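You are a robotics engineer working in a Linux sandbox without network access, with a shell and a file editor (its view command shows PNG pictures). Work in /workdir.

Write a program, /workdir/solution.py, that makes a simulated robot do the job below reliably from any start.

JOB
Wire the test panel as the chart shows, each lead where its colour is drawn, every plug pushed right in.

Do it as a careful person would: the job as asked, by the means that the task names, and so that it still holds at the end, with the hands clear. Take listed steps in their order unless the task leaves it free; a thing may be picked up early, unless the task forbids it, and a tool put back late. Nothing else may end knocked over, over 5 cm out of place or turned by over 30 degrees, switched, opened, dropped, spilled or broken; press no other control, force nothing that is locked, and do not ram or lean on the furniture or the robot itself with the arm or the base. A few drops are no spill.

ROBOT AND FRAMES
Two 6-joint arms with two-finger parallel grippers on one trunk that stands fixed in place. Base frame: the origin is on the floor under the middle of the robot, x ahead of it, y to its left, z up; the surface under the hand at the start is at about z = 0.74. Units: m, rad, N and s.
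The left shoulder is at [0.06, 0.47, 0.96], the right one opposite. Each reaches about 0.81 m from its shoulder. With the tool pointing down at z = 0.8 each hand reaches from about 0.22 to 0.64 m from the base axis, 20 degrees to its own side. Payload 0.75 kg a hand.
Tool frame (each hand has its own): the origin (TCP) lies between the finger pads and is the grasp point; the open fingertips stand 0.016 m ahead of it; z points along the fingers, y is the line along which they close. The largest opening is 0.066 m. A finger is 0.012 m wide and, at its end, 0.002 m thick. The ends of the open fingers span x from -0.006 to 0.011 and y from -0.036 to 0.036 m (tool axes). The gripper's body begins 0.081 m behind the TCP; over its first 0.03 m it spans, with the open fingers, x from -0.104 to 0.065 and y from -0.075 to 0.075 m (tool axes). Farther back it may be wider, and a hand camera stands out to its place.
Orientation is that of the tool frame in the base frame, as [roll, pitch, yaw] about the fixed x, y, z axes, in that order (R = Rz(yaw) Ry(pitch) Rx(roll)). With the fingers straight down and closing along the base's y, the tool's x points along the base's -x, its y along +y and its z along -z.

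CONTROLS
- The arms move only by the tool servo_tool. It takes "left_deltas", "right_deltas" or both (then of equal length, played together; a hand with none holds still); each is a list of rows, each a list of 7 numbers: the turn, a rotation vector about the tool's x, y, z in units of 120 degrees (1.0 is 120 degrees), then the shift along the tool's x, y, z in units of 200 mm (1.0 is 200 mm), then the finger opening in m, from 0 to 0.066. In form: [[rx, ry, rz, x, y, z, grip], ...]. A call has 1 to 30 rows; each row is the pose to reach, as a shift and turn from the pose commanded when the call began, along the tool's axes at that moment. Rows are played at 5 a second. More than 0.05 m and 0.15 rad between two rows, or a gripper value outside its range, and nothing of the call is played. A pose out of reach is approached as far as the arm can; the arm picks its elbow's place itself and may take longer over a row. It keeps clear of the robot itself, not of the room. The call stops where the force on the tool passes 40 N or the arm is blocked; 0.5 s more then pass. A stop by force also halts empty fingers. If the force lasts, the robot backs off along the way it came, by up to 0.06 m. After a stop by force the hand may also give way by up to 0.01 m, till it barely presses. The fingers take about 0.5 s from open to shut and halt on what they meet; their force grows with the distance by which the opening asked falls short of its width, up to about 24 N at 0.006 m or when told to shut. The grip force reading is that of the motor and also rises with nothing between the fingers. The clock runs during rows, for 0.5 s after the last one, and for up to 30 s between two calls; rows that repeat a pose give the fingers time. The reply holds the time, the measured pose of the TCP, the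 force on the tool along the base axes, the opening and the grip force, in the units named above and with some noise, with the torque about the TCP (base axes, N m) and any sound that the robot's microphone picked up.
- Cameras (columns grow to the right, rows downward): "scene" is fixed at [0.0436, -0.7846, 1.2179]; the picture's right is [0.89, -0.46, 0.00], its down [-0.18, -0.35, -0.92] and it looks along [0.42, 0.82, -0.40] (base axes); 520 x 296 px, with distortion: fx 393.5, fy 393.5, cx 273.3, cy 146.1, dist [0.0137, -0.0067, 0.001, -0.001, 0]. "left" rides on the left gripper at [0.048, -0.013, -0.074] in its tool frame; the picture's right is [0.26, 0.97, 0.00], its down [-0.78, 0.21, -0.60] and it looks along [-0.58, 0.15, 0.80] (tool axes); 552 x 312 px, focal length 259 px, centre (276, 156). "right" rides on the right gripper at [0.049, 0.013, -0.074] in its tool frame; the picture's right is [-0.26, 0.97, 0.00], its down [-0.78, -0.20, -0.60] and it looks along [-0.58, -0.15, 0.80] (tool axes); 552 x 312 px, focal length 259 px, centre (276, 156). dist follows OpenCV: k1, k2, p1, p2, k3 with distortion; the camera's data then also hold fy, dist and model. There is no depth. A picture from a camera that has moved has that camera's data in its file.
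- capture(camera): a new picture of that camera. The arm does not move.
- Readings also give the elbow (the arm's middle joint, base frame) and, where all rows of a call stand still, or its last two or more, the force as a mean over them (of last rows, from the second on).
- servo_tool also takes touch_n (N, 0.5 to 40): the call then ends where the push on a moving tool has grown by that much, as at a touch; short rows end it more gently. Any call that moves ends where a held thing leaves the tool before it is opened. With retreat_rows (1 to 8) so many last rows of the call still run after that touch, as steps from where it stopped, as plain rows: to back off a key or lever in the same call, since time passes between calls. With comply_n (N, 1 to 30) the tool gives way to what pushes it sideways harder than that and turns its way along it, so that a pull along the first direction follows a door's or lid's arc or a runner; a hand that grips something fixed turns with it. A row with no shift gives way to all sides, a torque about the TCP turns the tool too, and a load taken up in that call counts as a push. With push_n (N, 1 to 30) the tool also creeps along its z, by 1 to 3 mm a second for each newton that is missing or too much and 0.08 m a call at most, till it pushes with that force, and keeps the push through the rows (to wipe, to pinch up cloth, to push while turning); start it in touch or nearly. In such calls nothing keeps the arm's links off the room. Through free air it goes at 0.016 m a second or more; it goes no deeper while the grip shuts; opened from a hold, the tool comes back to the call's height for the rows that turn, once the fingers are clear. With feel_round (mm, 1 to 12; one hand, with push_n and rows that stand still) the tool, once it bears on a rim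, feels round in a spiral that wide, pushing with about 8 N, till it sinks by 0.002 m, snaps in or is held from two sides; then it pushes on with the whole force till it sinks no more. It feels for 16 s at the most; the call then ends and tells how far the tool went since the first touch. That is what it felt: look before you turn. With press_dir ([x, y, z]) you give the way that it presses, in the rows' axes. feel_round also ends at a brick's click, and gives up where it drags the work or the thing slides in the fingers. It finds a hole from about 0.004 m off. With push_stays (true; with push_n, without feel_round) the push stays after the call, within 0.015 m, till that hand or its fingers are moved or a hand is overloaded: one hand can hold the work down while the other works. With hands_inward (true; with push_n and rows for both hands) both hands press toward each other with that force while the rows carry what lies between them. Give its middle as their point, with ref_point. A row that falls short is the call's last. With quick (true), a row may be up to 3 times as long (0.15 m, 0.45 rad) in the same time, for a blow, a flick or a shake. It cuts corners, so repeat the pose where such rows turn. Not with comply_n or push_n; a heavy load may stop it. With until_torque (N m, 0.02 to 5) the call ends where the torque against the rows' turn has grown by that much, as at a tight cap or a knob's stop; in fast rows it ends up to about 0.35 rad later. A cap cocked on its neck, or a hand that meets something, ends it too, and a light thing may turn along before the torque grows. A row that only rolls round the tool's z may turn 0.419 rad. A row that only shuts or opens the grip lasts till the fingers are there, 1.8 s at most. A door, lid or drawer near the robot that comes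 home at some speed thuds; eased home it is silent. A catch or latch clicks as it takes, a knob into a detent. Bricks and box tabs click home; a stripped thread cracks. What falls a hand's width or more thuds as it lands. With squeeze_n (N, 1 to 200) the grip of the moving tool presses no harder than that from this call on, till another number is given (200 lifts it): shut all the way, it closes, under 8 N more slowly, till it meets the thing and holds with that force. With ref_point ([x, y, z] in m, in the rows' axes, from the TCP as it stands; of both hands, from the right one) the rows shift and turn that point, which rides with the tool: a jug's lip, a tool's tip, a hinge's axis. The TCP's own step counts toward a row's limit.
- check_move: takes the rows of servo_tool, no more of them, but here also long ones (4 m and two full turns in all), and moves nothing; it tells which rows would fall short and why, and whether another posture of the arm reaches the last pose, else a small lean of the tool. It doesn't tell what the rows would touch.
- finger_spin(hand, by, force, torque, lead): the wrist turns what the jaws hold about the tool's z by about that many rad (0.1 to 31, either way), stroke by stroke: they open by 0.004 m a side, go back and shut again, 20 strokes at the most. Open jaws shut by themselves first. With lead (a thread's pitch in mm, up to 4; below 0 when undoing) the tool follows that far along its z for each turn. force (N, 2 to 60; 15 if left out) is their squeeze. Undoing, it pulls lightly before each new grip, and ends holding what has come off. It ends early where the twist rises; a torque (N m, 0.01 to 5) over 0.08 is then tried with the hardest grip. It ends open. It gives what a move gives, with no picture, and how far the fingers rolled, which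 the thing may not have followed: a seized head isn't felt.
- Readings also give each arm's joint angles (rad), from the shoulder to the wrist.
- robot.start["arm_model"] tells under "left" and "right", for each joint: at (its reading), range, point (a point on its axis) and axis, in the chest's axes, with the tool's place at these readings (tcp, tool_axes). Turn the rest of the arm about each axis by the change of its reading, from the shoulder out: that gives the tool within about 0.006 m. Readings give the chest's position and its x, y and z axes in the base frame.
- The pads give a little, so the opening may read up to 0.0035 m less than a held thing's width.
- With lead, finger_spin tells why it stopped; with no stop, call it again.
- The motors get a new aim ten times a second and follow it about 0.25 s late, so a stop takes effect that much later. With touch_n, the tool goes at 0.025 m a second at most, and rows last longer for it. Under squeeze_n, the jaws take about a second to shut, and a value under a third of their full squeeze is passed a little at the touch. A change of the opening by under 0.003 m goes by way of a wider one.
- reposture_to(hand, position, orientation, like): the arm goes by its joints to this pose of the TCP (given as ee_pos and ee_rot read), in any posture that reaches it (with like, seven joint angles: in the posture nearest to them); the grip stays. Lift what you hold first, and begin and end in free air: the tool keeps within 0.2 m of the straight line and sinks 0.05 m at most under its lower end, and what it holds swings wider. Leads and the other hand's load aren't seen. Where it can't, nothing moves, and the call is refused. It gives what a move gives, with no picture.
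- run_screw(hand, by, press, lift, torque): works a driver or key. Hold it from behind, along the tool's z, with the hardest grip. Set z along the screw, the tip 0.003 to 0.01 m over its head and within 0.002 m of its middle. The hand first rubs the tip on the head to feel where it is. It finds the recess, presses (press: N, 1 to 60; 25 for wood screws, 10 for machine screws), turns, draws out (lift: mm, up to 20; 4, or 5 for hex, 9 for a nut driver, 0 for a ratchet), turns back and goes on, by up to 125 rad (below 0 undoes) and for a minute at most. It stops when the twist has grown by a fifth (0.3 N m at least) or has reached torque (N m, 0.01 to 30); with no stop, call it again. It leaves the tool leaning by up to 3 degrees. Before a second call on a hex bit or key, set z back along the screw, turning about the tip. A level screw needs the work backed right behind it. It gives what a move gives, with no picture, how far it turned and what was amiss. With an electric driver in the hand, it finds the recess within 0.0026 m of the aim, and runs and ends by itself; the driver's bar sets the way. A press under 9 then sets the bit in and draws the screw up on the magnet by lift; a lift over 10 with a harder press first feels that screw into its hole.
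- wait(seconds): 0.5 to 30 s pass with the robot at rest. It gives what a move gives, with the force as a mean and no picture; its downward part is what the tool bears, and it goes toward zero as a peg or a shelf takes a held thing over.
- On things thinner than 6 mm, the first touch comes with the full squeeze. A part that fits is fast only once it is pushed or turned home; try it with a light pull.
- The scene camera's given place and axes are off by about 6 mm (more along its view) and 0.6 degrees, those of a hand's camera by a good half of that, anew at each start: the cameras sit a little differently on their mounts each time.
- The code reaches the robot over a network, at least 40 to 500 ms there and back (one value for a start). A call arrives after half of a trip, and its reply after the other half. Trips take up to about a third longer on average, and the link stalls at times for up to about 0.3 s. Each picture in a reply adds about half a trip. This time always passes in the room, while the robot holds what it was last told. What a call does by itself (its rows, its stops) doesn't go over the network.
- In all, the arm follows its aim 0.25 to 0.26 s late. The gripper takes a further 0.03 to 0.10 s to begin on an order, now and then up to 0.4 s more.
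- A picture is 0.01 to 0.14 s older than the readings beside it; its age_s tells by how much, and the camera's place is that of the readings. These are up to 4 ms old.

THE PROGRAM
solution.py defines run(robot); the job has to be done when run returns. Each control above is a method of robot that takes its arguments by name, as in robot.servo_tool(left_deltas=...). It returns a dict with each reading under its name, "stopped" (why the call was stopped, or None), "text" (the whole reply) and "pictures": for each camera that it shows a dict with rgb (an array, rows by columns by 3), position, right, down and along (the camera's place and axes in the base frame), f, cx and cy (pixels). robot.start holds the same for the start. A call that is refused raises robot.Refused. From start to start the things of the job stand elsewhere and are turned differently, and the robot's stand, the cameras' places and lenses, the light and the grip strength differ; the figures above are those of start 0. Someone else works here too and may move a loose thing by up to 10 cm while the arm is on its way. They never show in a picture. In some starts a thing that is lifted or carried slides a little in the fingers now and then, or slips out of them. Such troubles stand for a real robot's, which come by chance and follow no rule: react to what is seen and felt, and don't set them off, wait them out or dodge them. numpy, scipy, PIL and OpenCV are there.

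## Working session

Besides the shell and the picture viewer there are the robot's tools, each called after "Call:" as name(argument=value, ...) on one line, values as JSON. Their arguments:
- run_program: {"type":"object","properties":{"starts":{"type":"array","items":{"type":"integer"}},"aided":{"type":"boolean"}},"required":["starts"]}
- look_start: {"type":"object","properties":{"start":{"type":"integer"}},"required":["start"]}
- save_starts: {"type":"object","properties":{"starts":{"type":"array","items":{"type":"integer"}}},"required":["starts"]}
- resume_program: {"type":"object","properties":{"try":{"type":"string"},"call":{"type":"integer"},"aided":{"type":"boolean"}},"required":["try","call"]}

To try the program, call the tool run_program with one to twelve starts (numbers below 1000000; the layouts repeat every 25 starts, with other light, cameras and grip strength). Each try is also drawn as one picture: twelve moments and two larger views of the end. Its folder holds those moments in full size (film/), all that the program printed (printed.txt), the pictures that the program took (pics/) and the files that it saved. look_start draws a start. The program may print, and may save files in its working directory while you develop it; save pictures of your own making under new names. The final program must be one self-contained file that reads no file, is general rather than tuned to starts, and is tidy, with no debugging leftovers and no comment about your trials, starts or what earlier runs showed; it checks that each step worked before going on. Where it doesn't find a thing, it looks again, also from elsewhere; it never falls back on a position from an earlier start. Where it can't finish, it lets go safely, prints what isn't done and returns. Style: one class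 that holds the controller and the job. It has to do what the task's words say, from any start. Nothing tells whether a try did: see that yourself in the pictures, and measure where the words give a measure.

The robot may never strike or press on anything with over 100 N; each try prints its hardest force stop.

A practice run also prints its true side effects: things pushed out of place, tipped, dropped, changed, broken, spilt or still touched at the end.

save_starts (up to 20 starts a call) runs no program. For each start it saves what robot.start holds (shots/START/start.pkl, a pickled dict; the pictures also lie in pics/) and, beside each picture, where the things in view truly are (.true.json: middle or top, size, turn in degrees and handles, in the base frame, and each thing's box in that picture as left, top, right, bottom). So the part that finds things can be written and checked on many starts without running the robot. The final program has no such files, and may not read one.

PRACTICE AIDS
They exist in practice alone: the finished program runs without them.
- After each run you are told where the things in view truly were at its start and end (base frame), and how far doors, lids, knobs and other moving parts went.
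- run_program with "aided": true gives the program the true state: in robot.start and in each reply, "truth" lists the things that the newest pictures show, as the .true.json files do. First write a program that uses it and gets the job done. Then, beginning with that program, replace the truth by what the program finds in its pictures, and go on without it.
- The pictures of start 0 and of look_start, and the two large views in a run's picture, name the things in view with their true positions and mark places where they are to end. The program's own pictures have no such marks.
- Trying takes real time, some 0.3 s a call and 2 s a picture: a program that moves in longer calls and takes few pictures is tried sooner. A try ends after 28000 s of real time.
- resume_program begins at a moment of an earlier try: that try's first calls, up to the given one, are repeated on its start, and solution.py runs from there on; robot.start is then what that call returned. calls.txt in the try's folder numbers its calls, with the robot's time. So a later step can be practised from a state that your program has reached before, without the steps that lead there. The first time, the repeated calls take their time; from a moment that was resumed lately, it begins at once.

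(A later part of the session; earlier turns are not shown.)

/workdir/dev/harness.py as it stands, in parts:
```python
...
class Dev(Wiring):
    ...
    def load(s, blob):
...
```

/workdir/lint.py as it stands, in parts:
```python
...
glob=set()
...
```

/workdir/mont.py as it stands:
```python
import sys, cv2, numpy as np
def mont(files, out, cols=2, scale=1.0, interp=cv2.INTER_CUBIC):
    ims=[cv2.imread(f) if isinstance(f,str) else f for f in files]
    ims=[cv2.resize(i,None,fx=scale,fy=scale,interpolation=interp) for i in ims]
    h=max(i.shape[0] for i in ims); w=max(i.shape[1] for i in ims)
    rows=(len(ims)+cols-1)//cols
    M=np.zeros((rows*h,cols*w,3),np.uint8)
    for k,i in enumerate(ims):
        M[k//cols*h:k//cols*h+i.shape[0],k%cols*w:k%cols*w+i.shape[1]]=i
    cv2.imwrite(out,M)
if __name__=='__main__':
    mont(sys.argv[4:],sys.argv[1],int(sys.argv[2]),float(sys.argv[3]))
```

View /workdir/v/a.png

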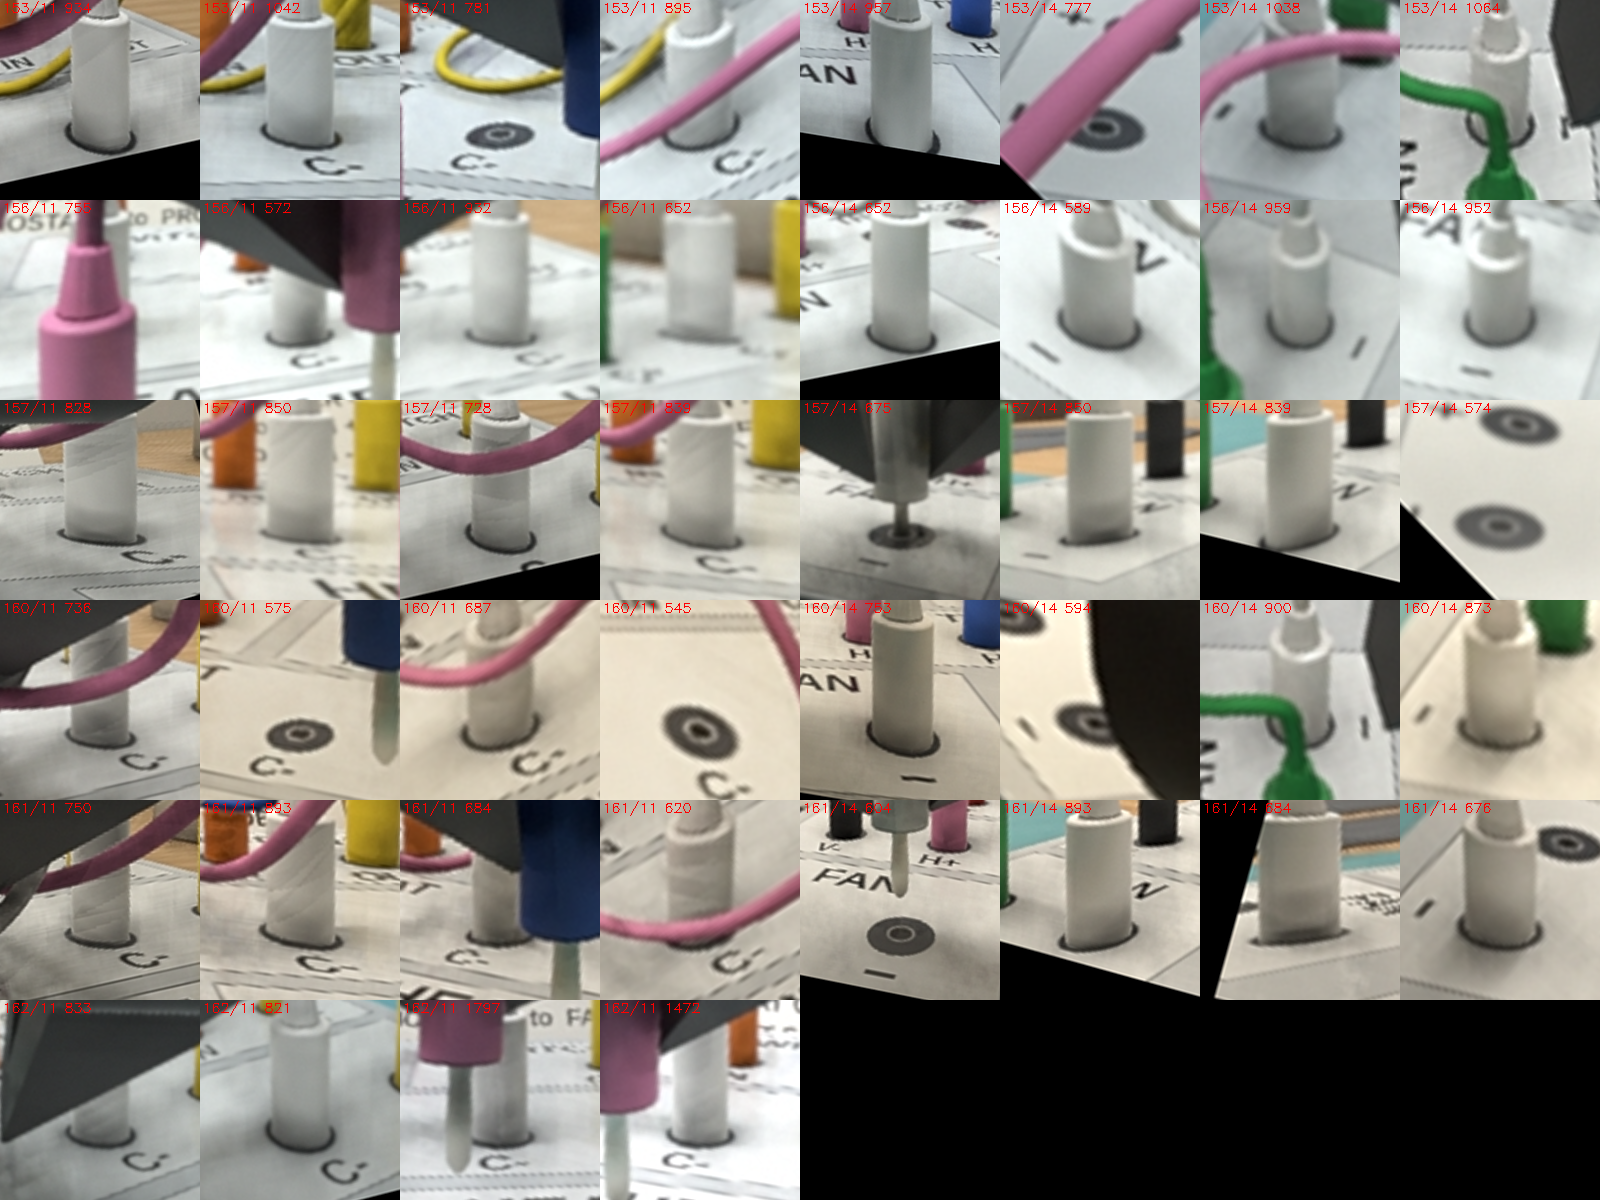

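View /workdir/v/b.png

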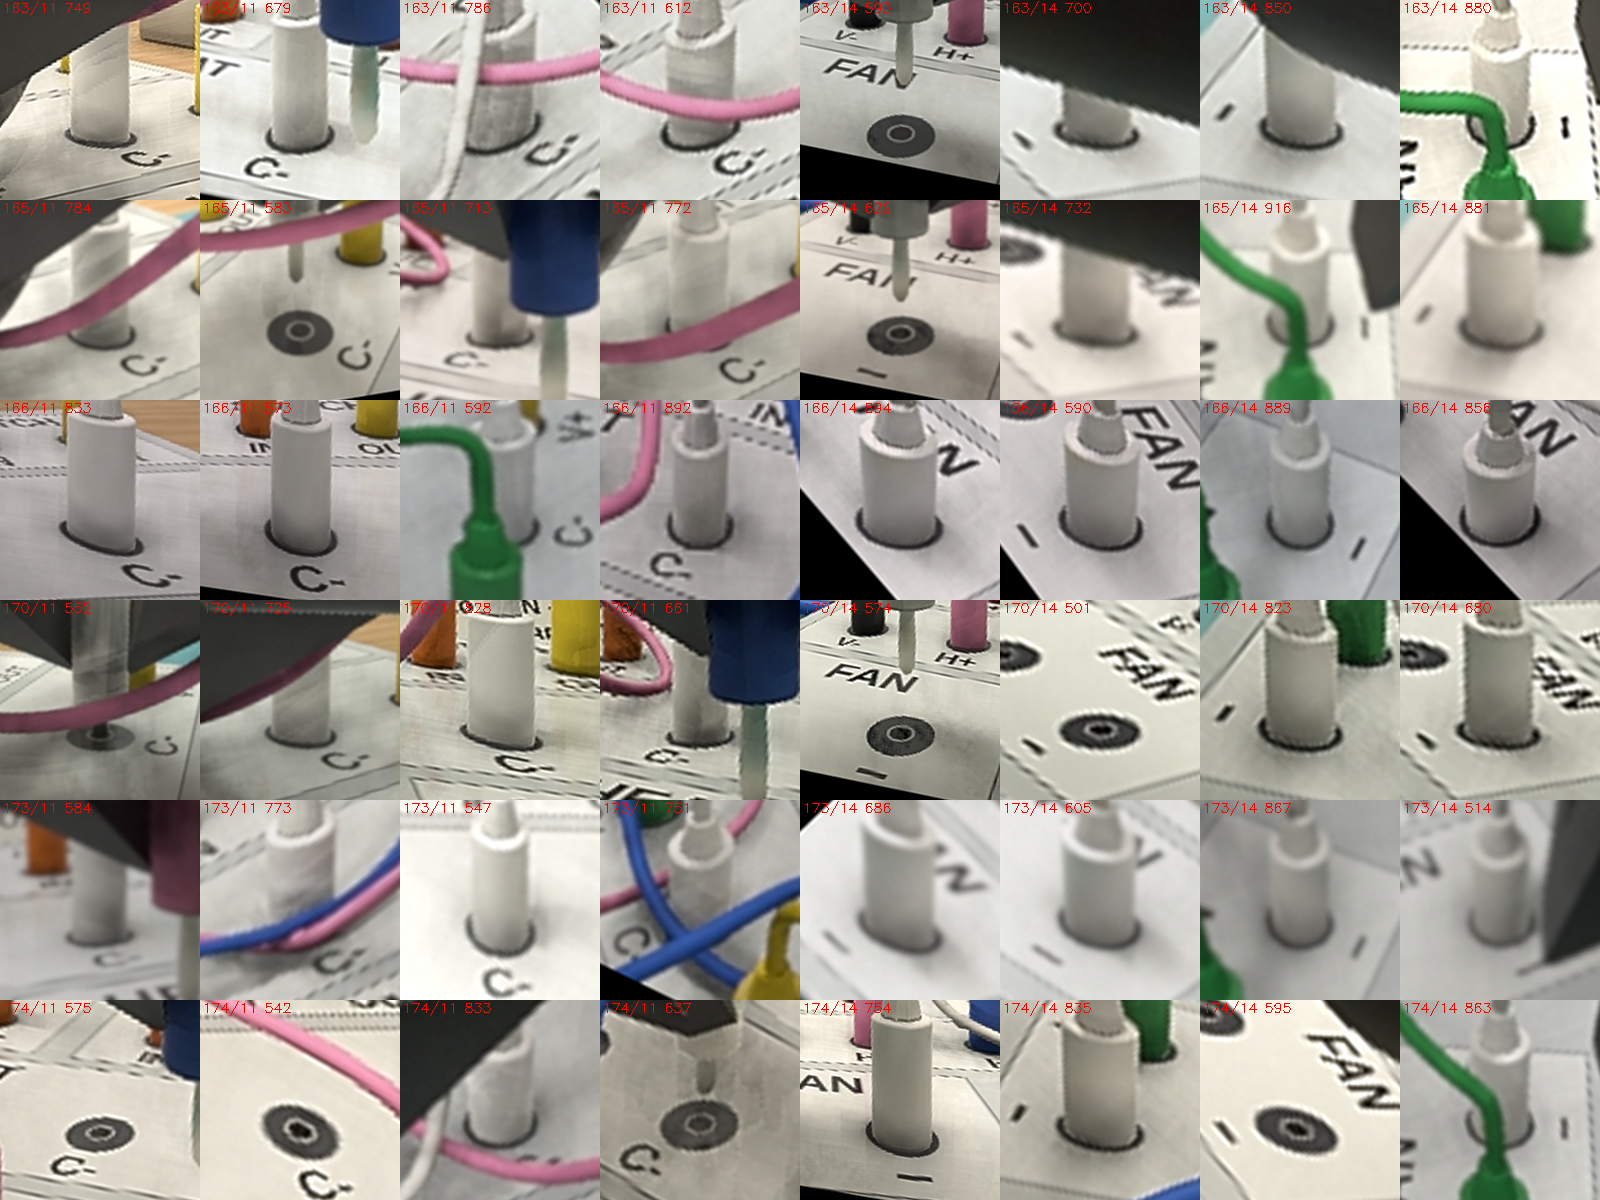

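```bash
cd /workdir && python - <<'EOF'
import pickle
from mont import mont
ks=(0,4,5,16,8,17,9,15,10,13,11,14)
for o,rs in (('a',(153,156,157,160,161,162)),('b',(163,165,166,170,173,174))):
    mont([pickle.load(open(f'v/050_start{r}.pkl','rb'))[k] for r in rs for k in ks],f'v/{o}.png',12,1.0)
import glob,cv2
mont([sorted(glob.glob(f'runs/050_start{r}/film/*.png'))[-1] for r in (153,156,157,160,161,162,163,165,166,170,173,174)],'v/c.png',3,0.9,cv2.INTER_AREA)
EOF
python lint.py; cmp solution.py runs/050_start174/solution.py && echo "solution.py is the tried file"
```

```text
attrs stored never read set()
fields never read {None}
solution.py is the tried file
```

View /workdir/v/a.png

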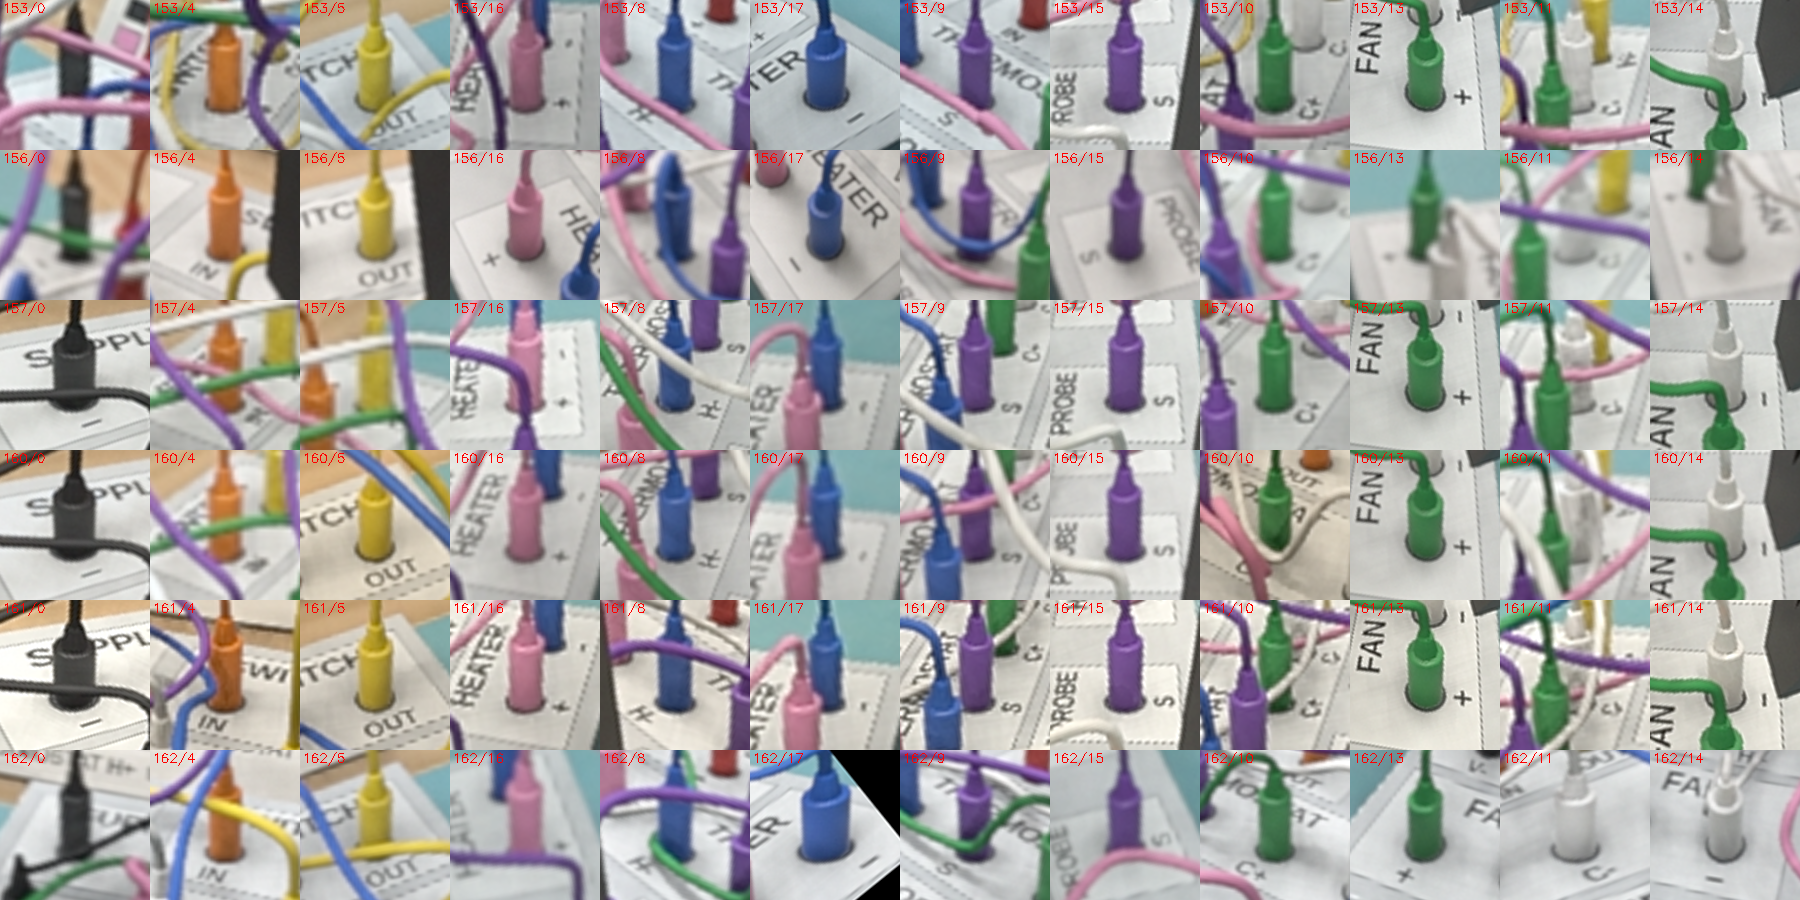

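View /workdir/v/b.png

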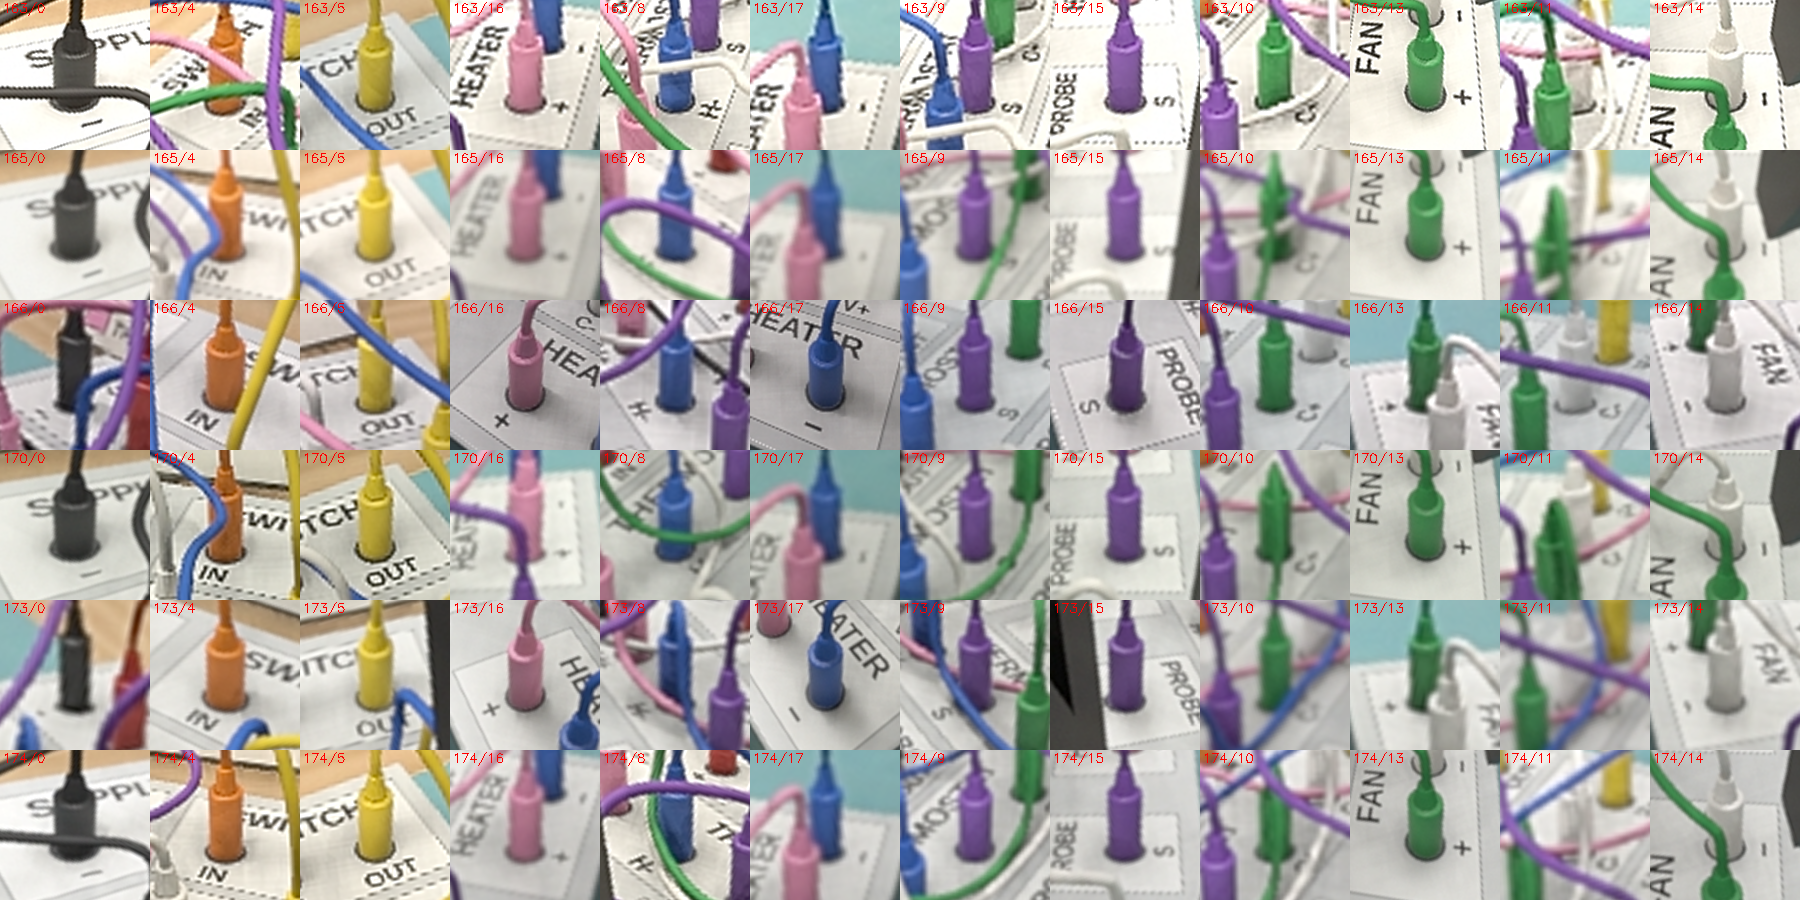

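View /workdir/v/c.png

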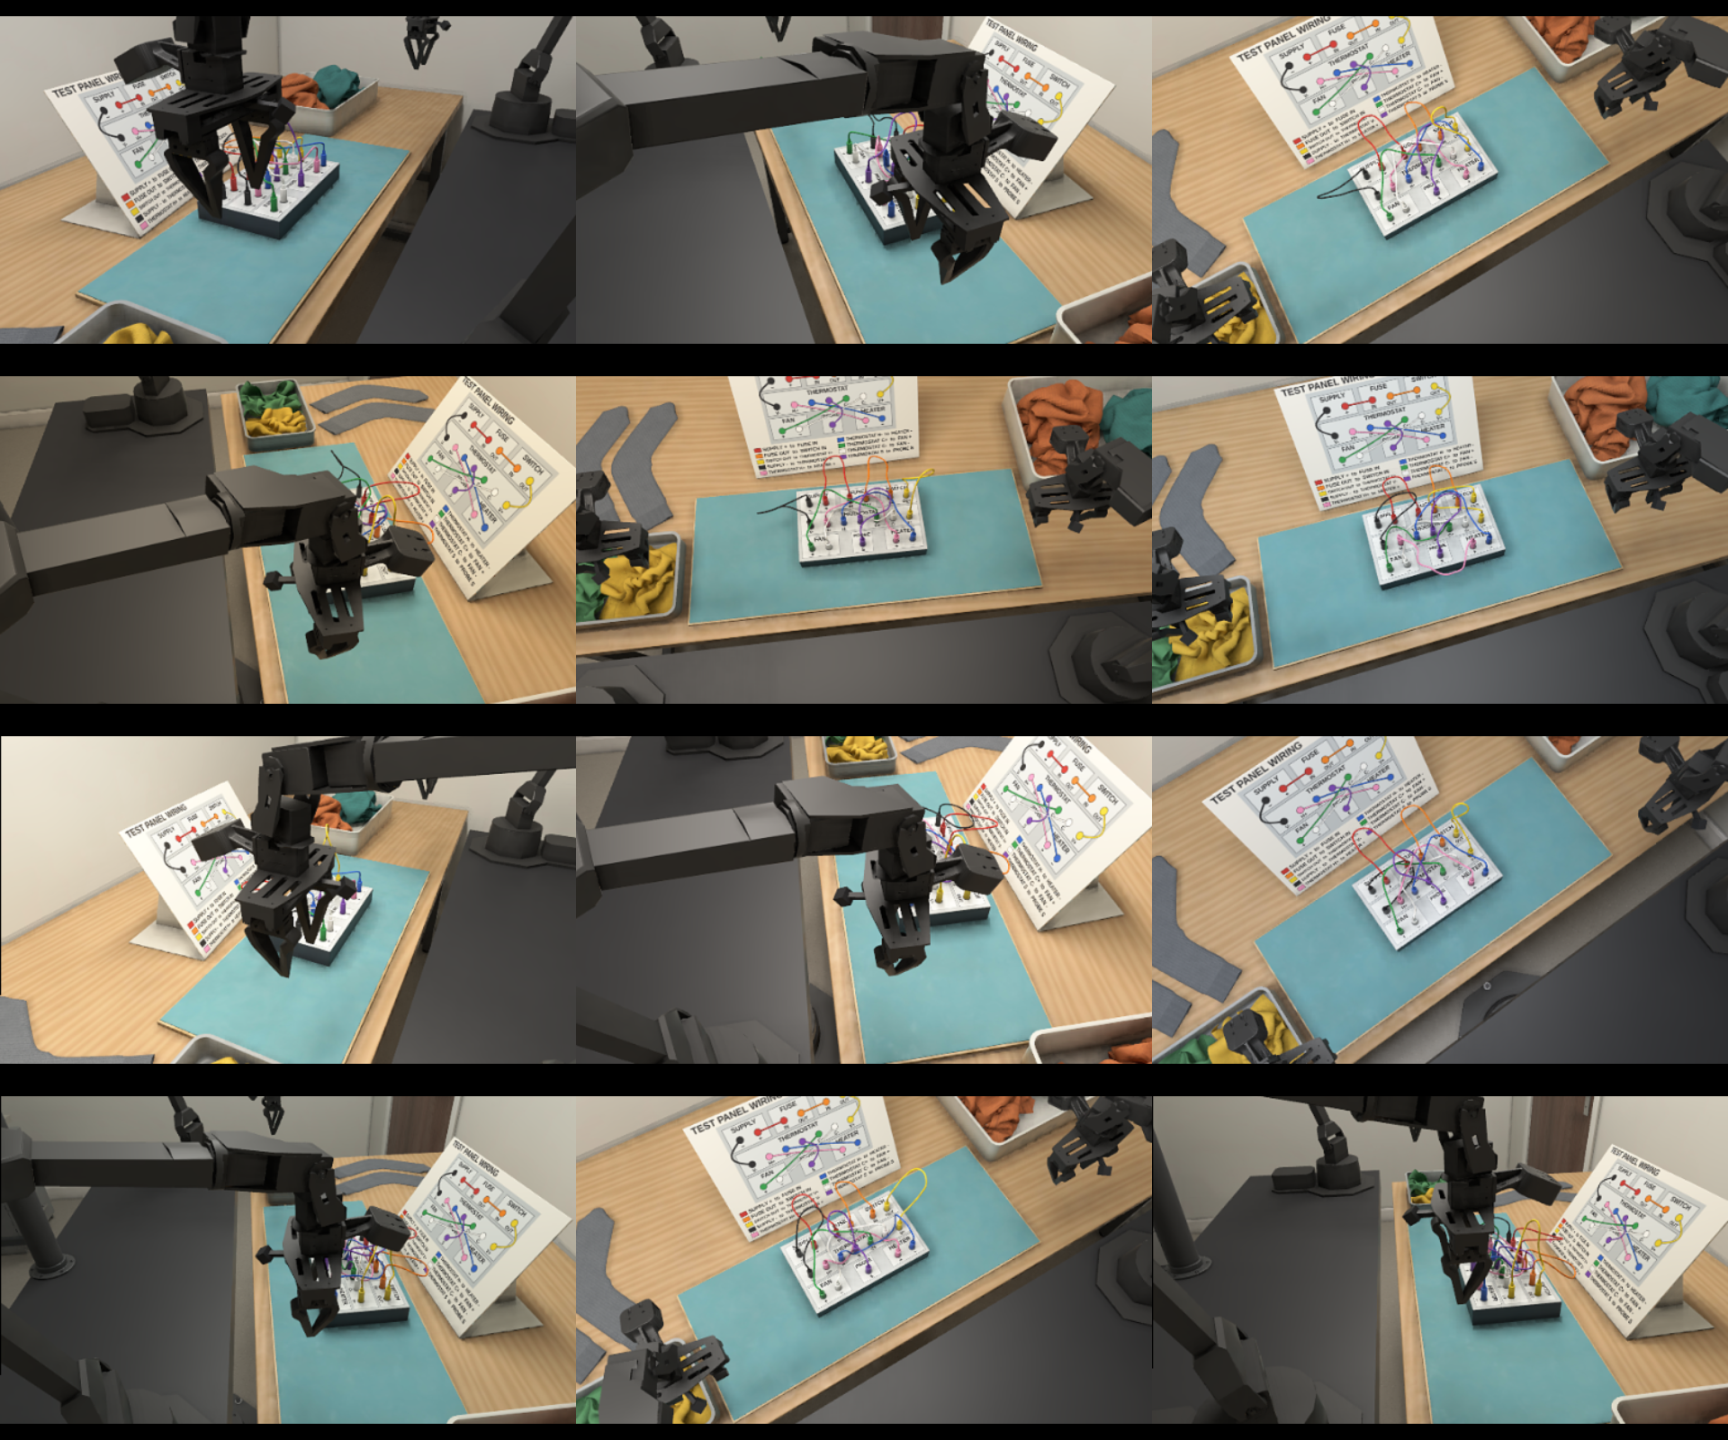

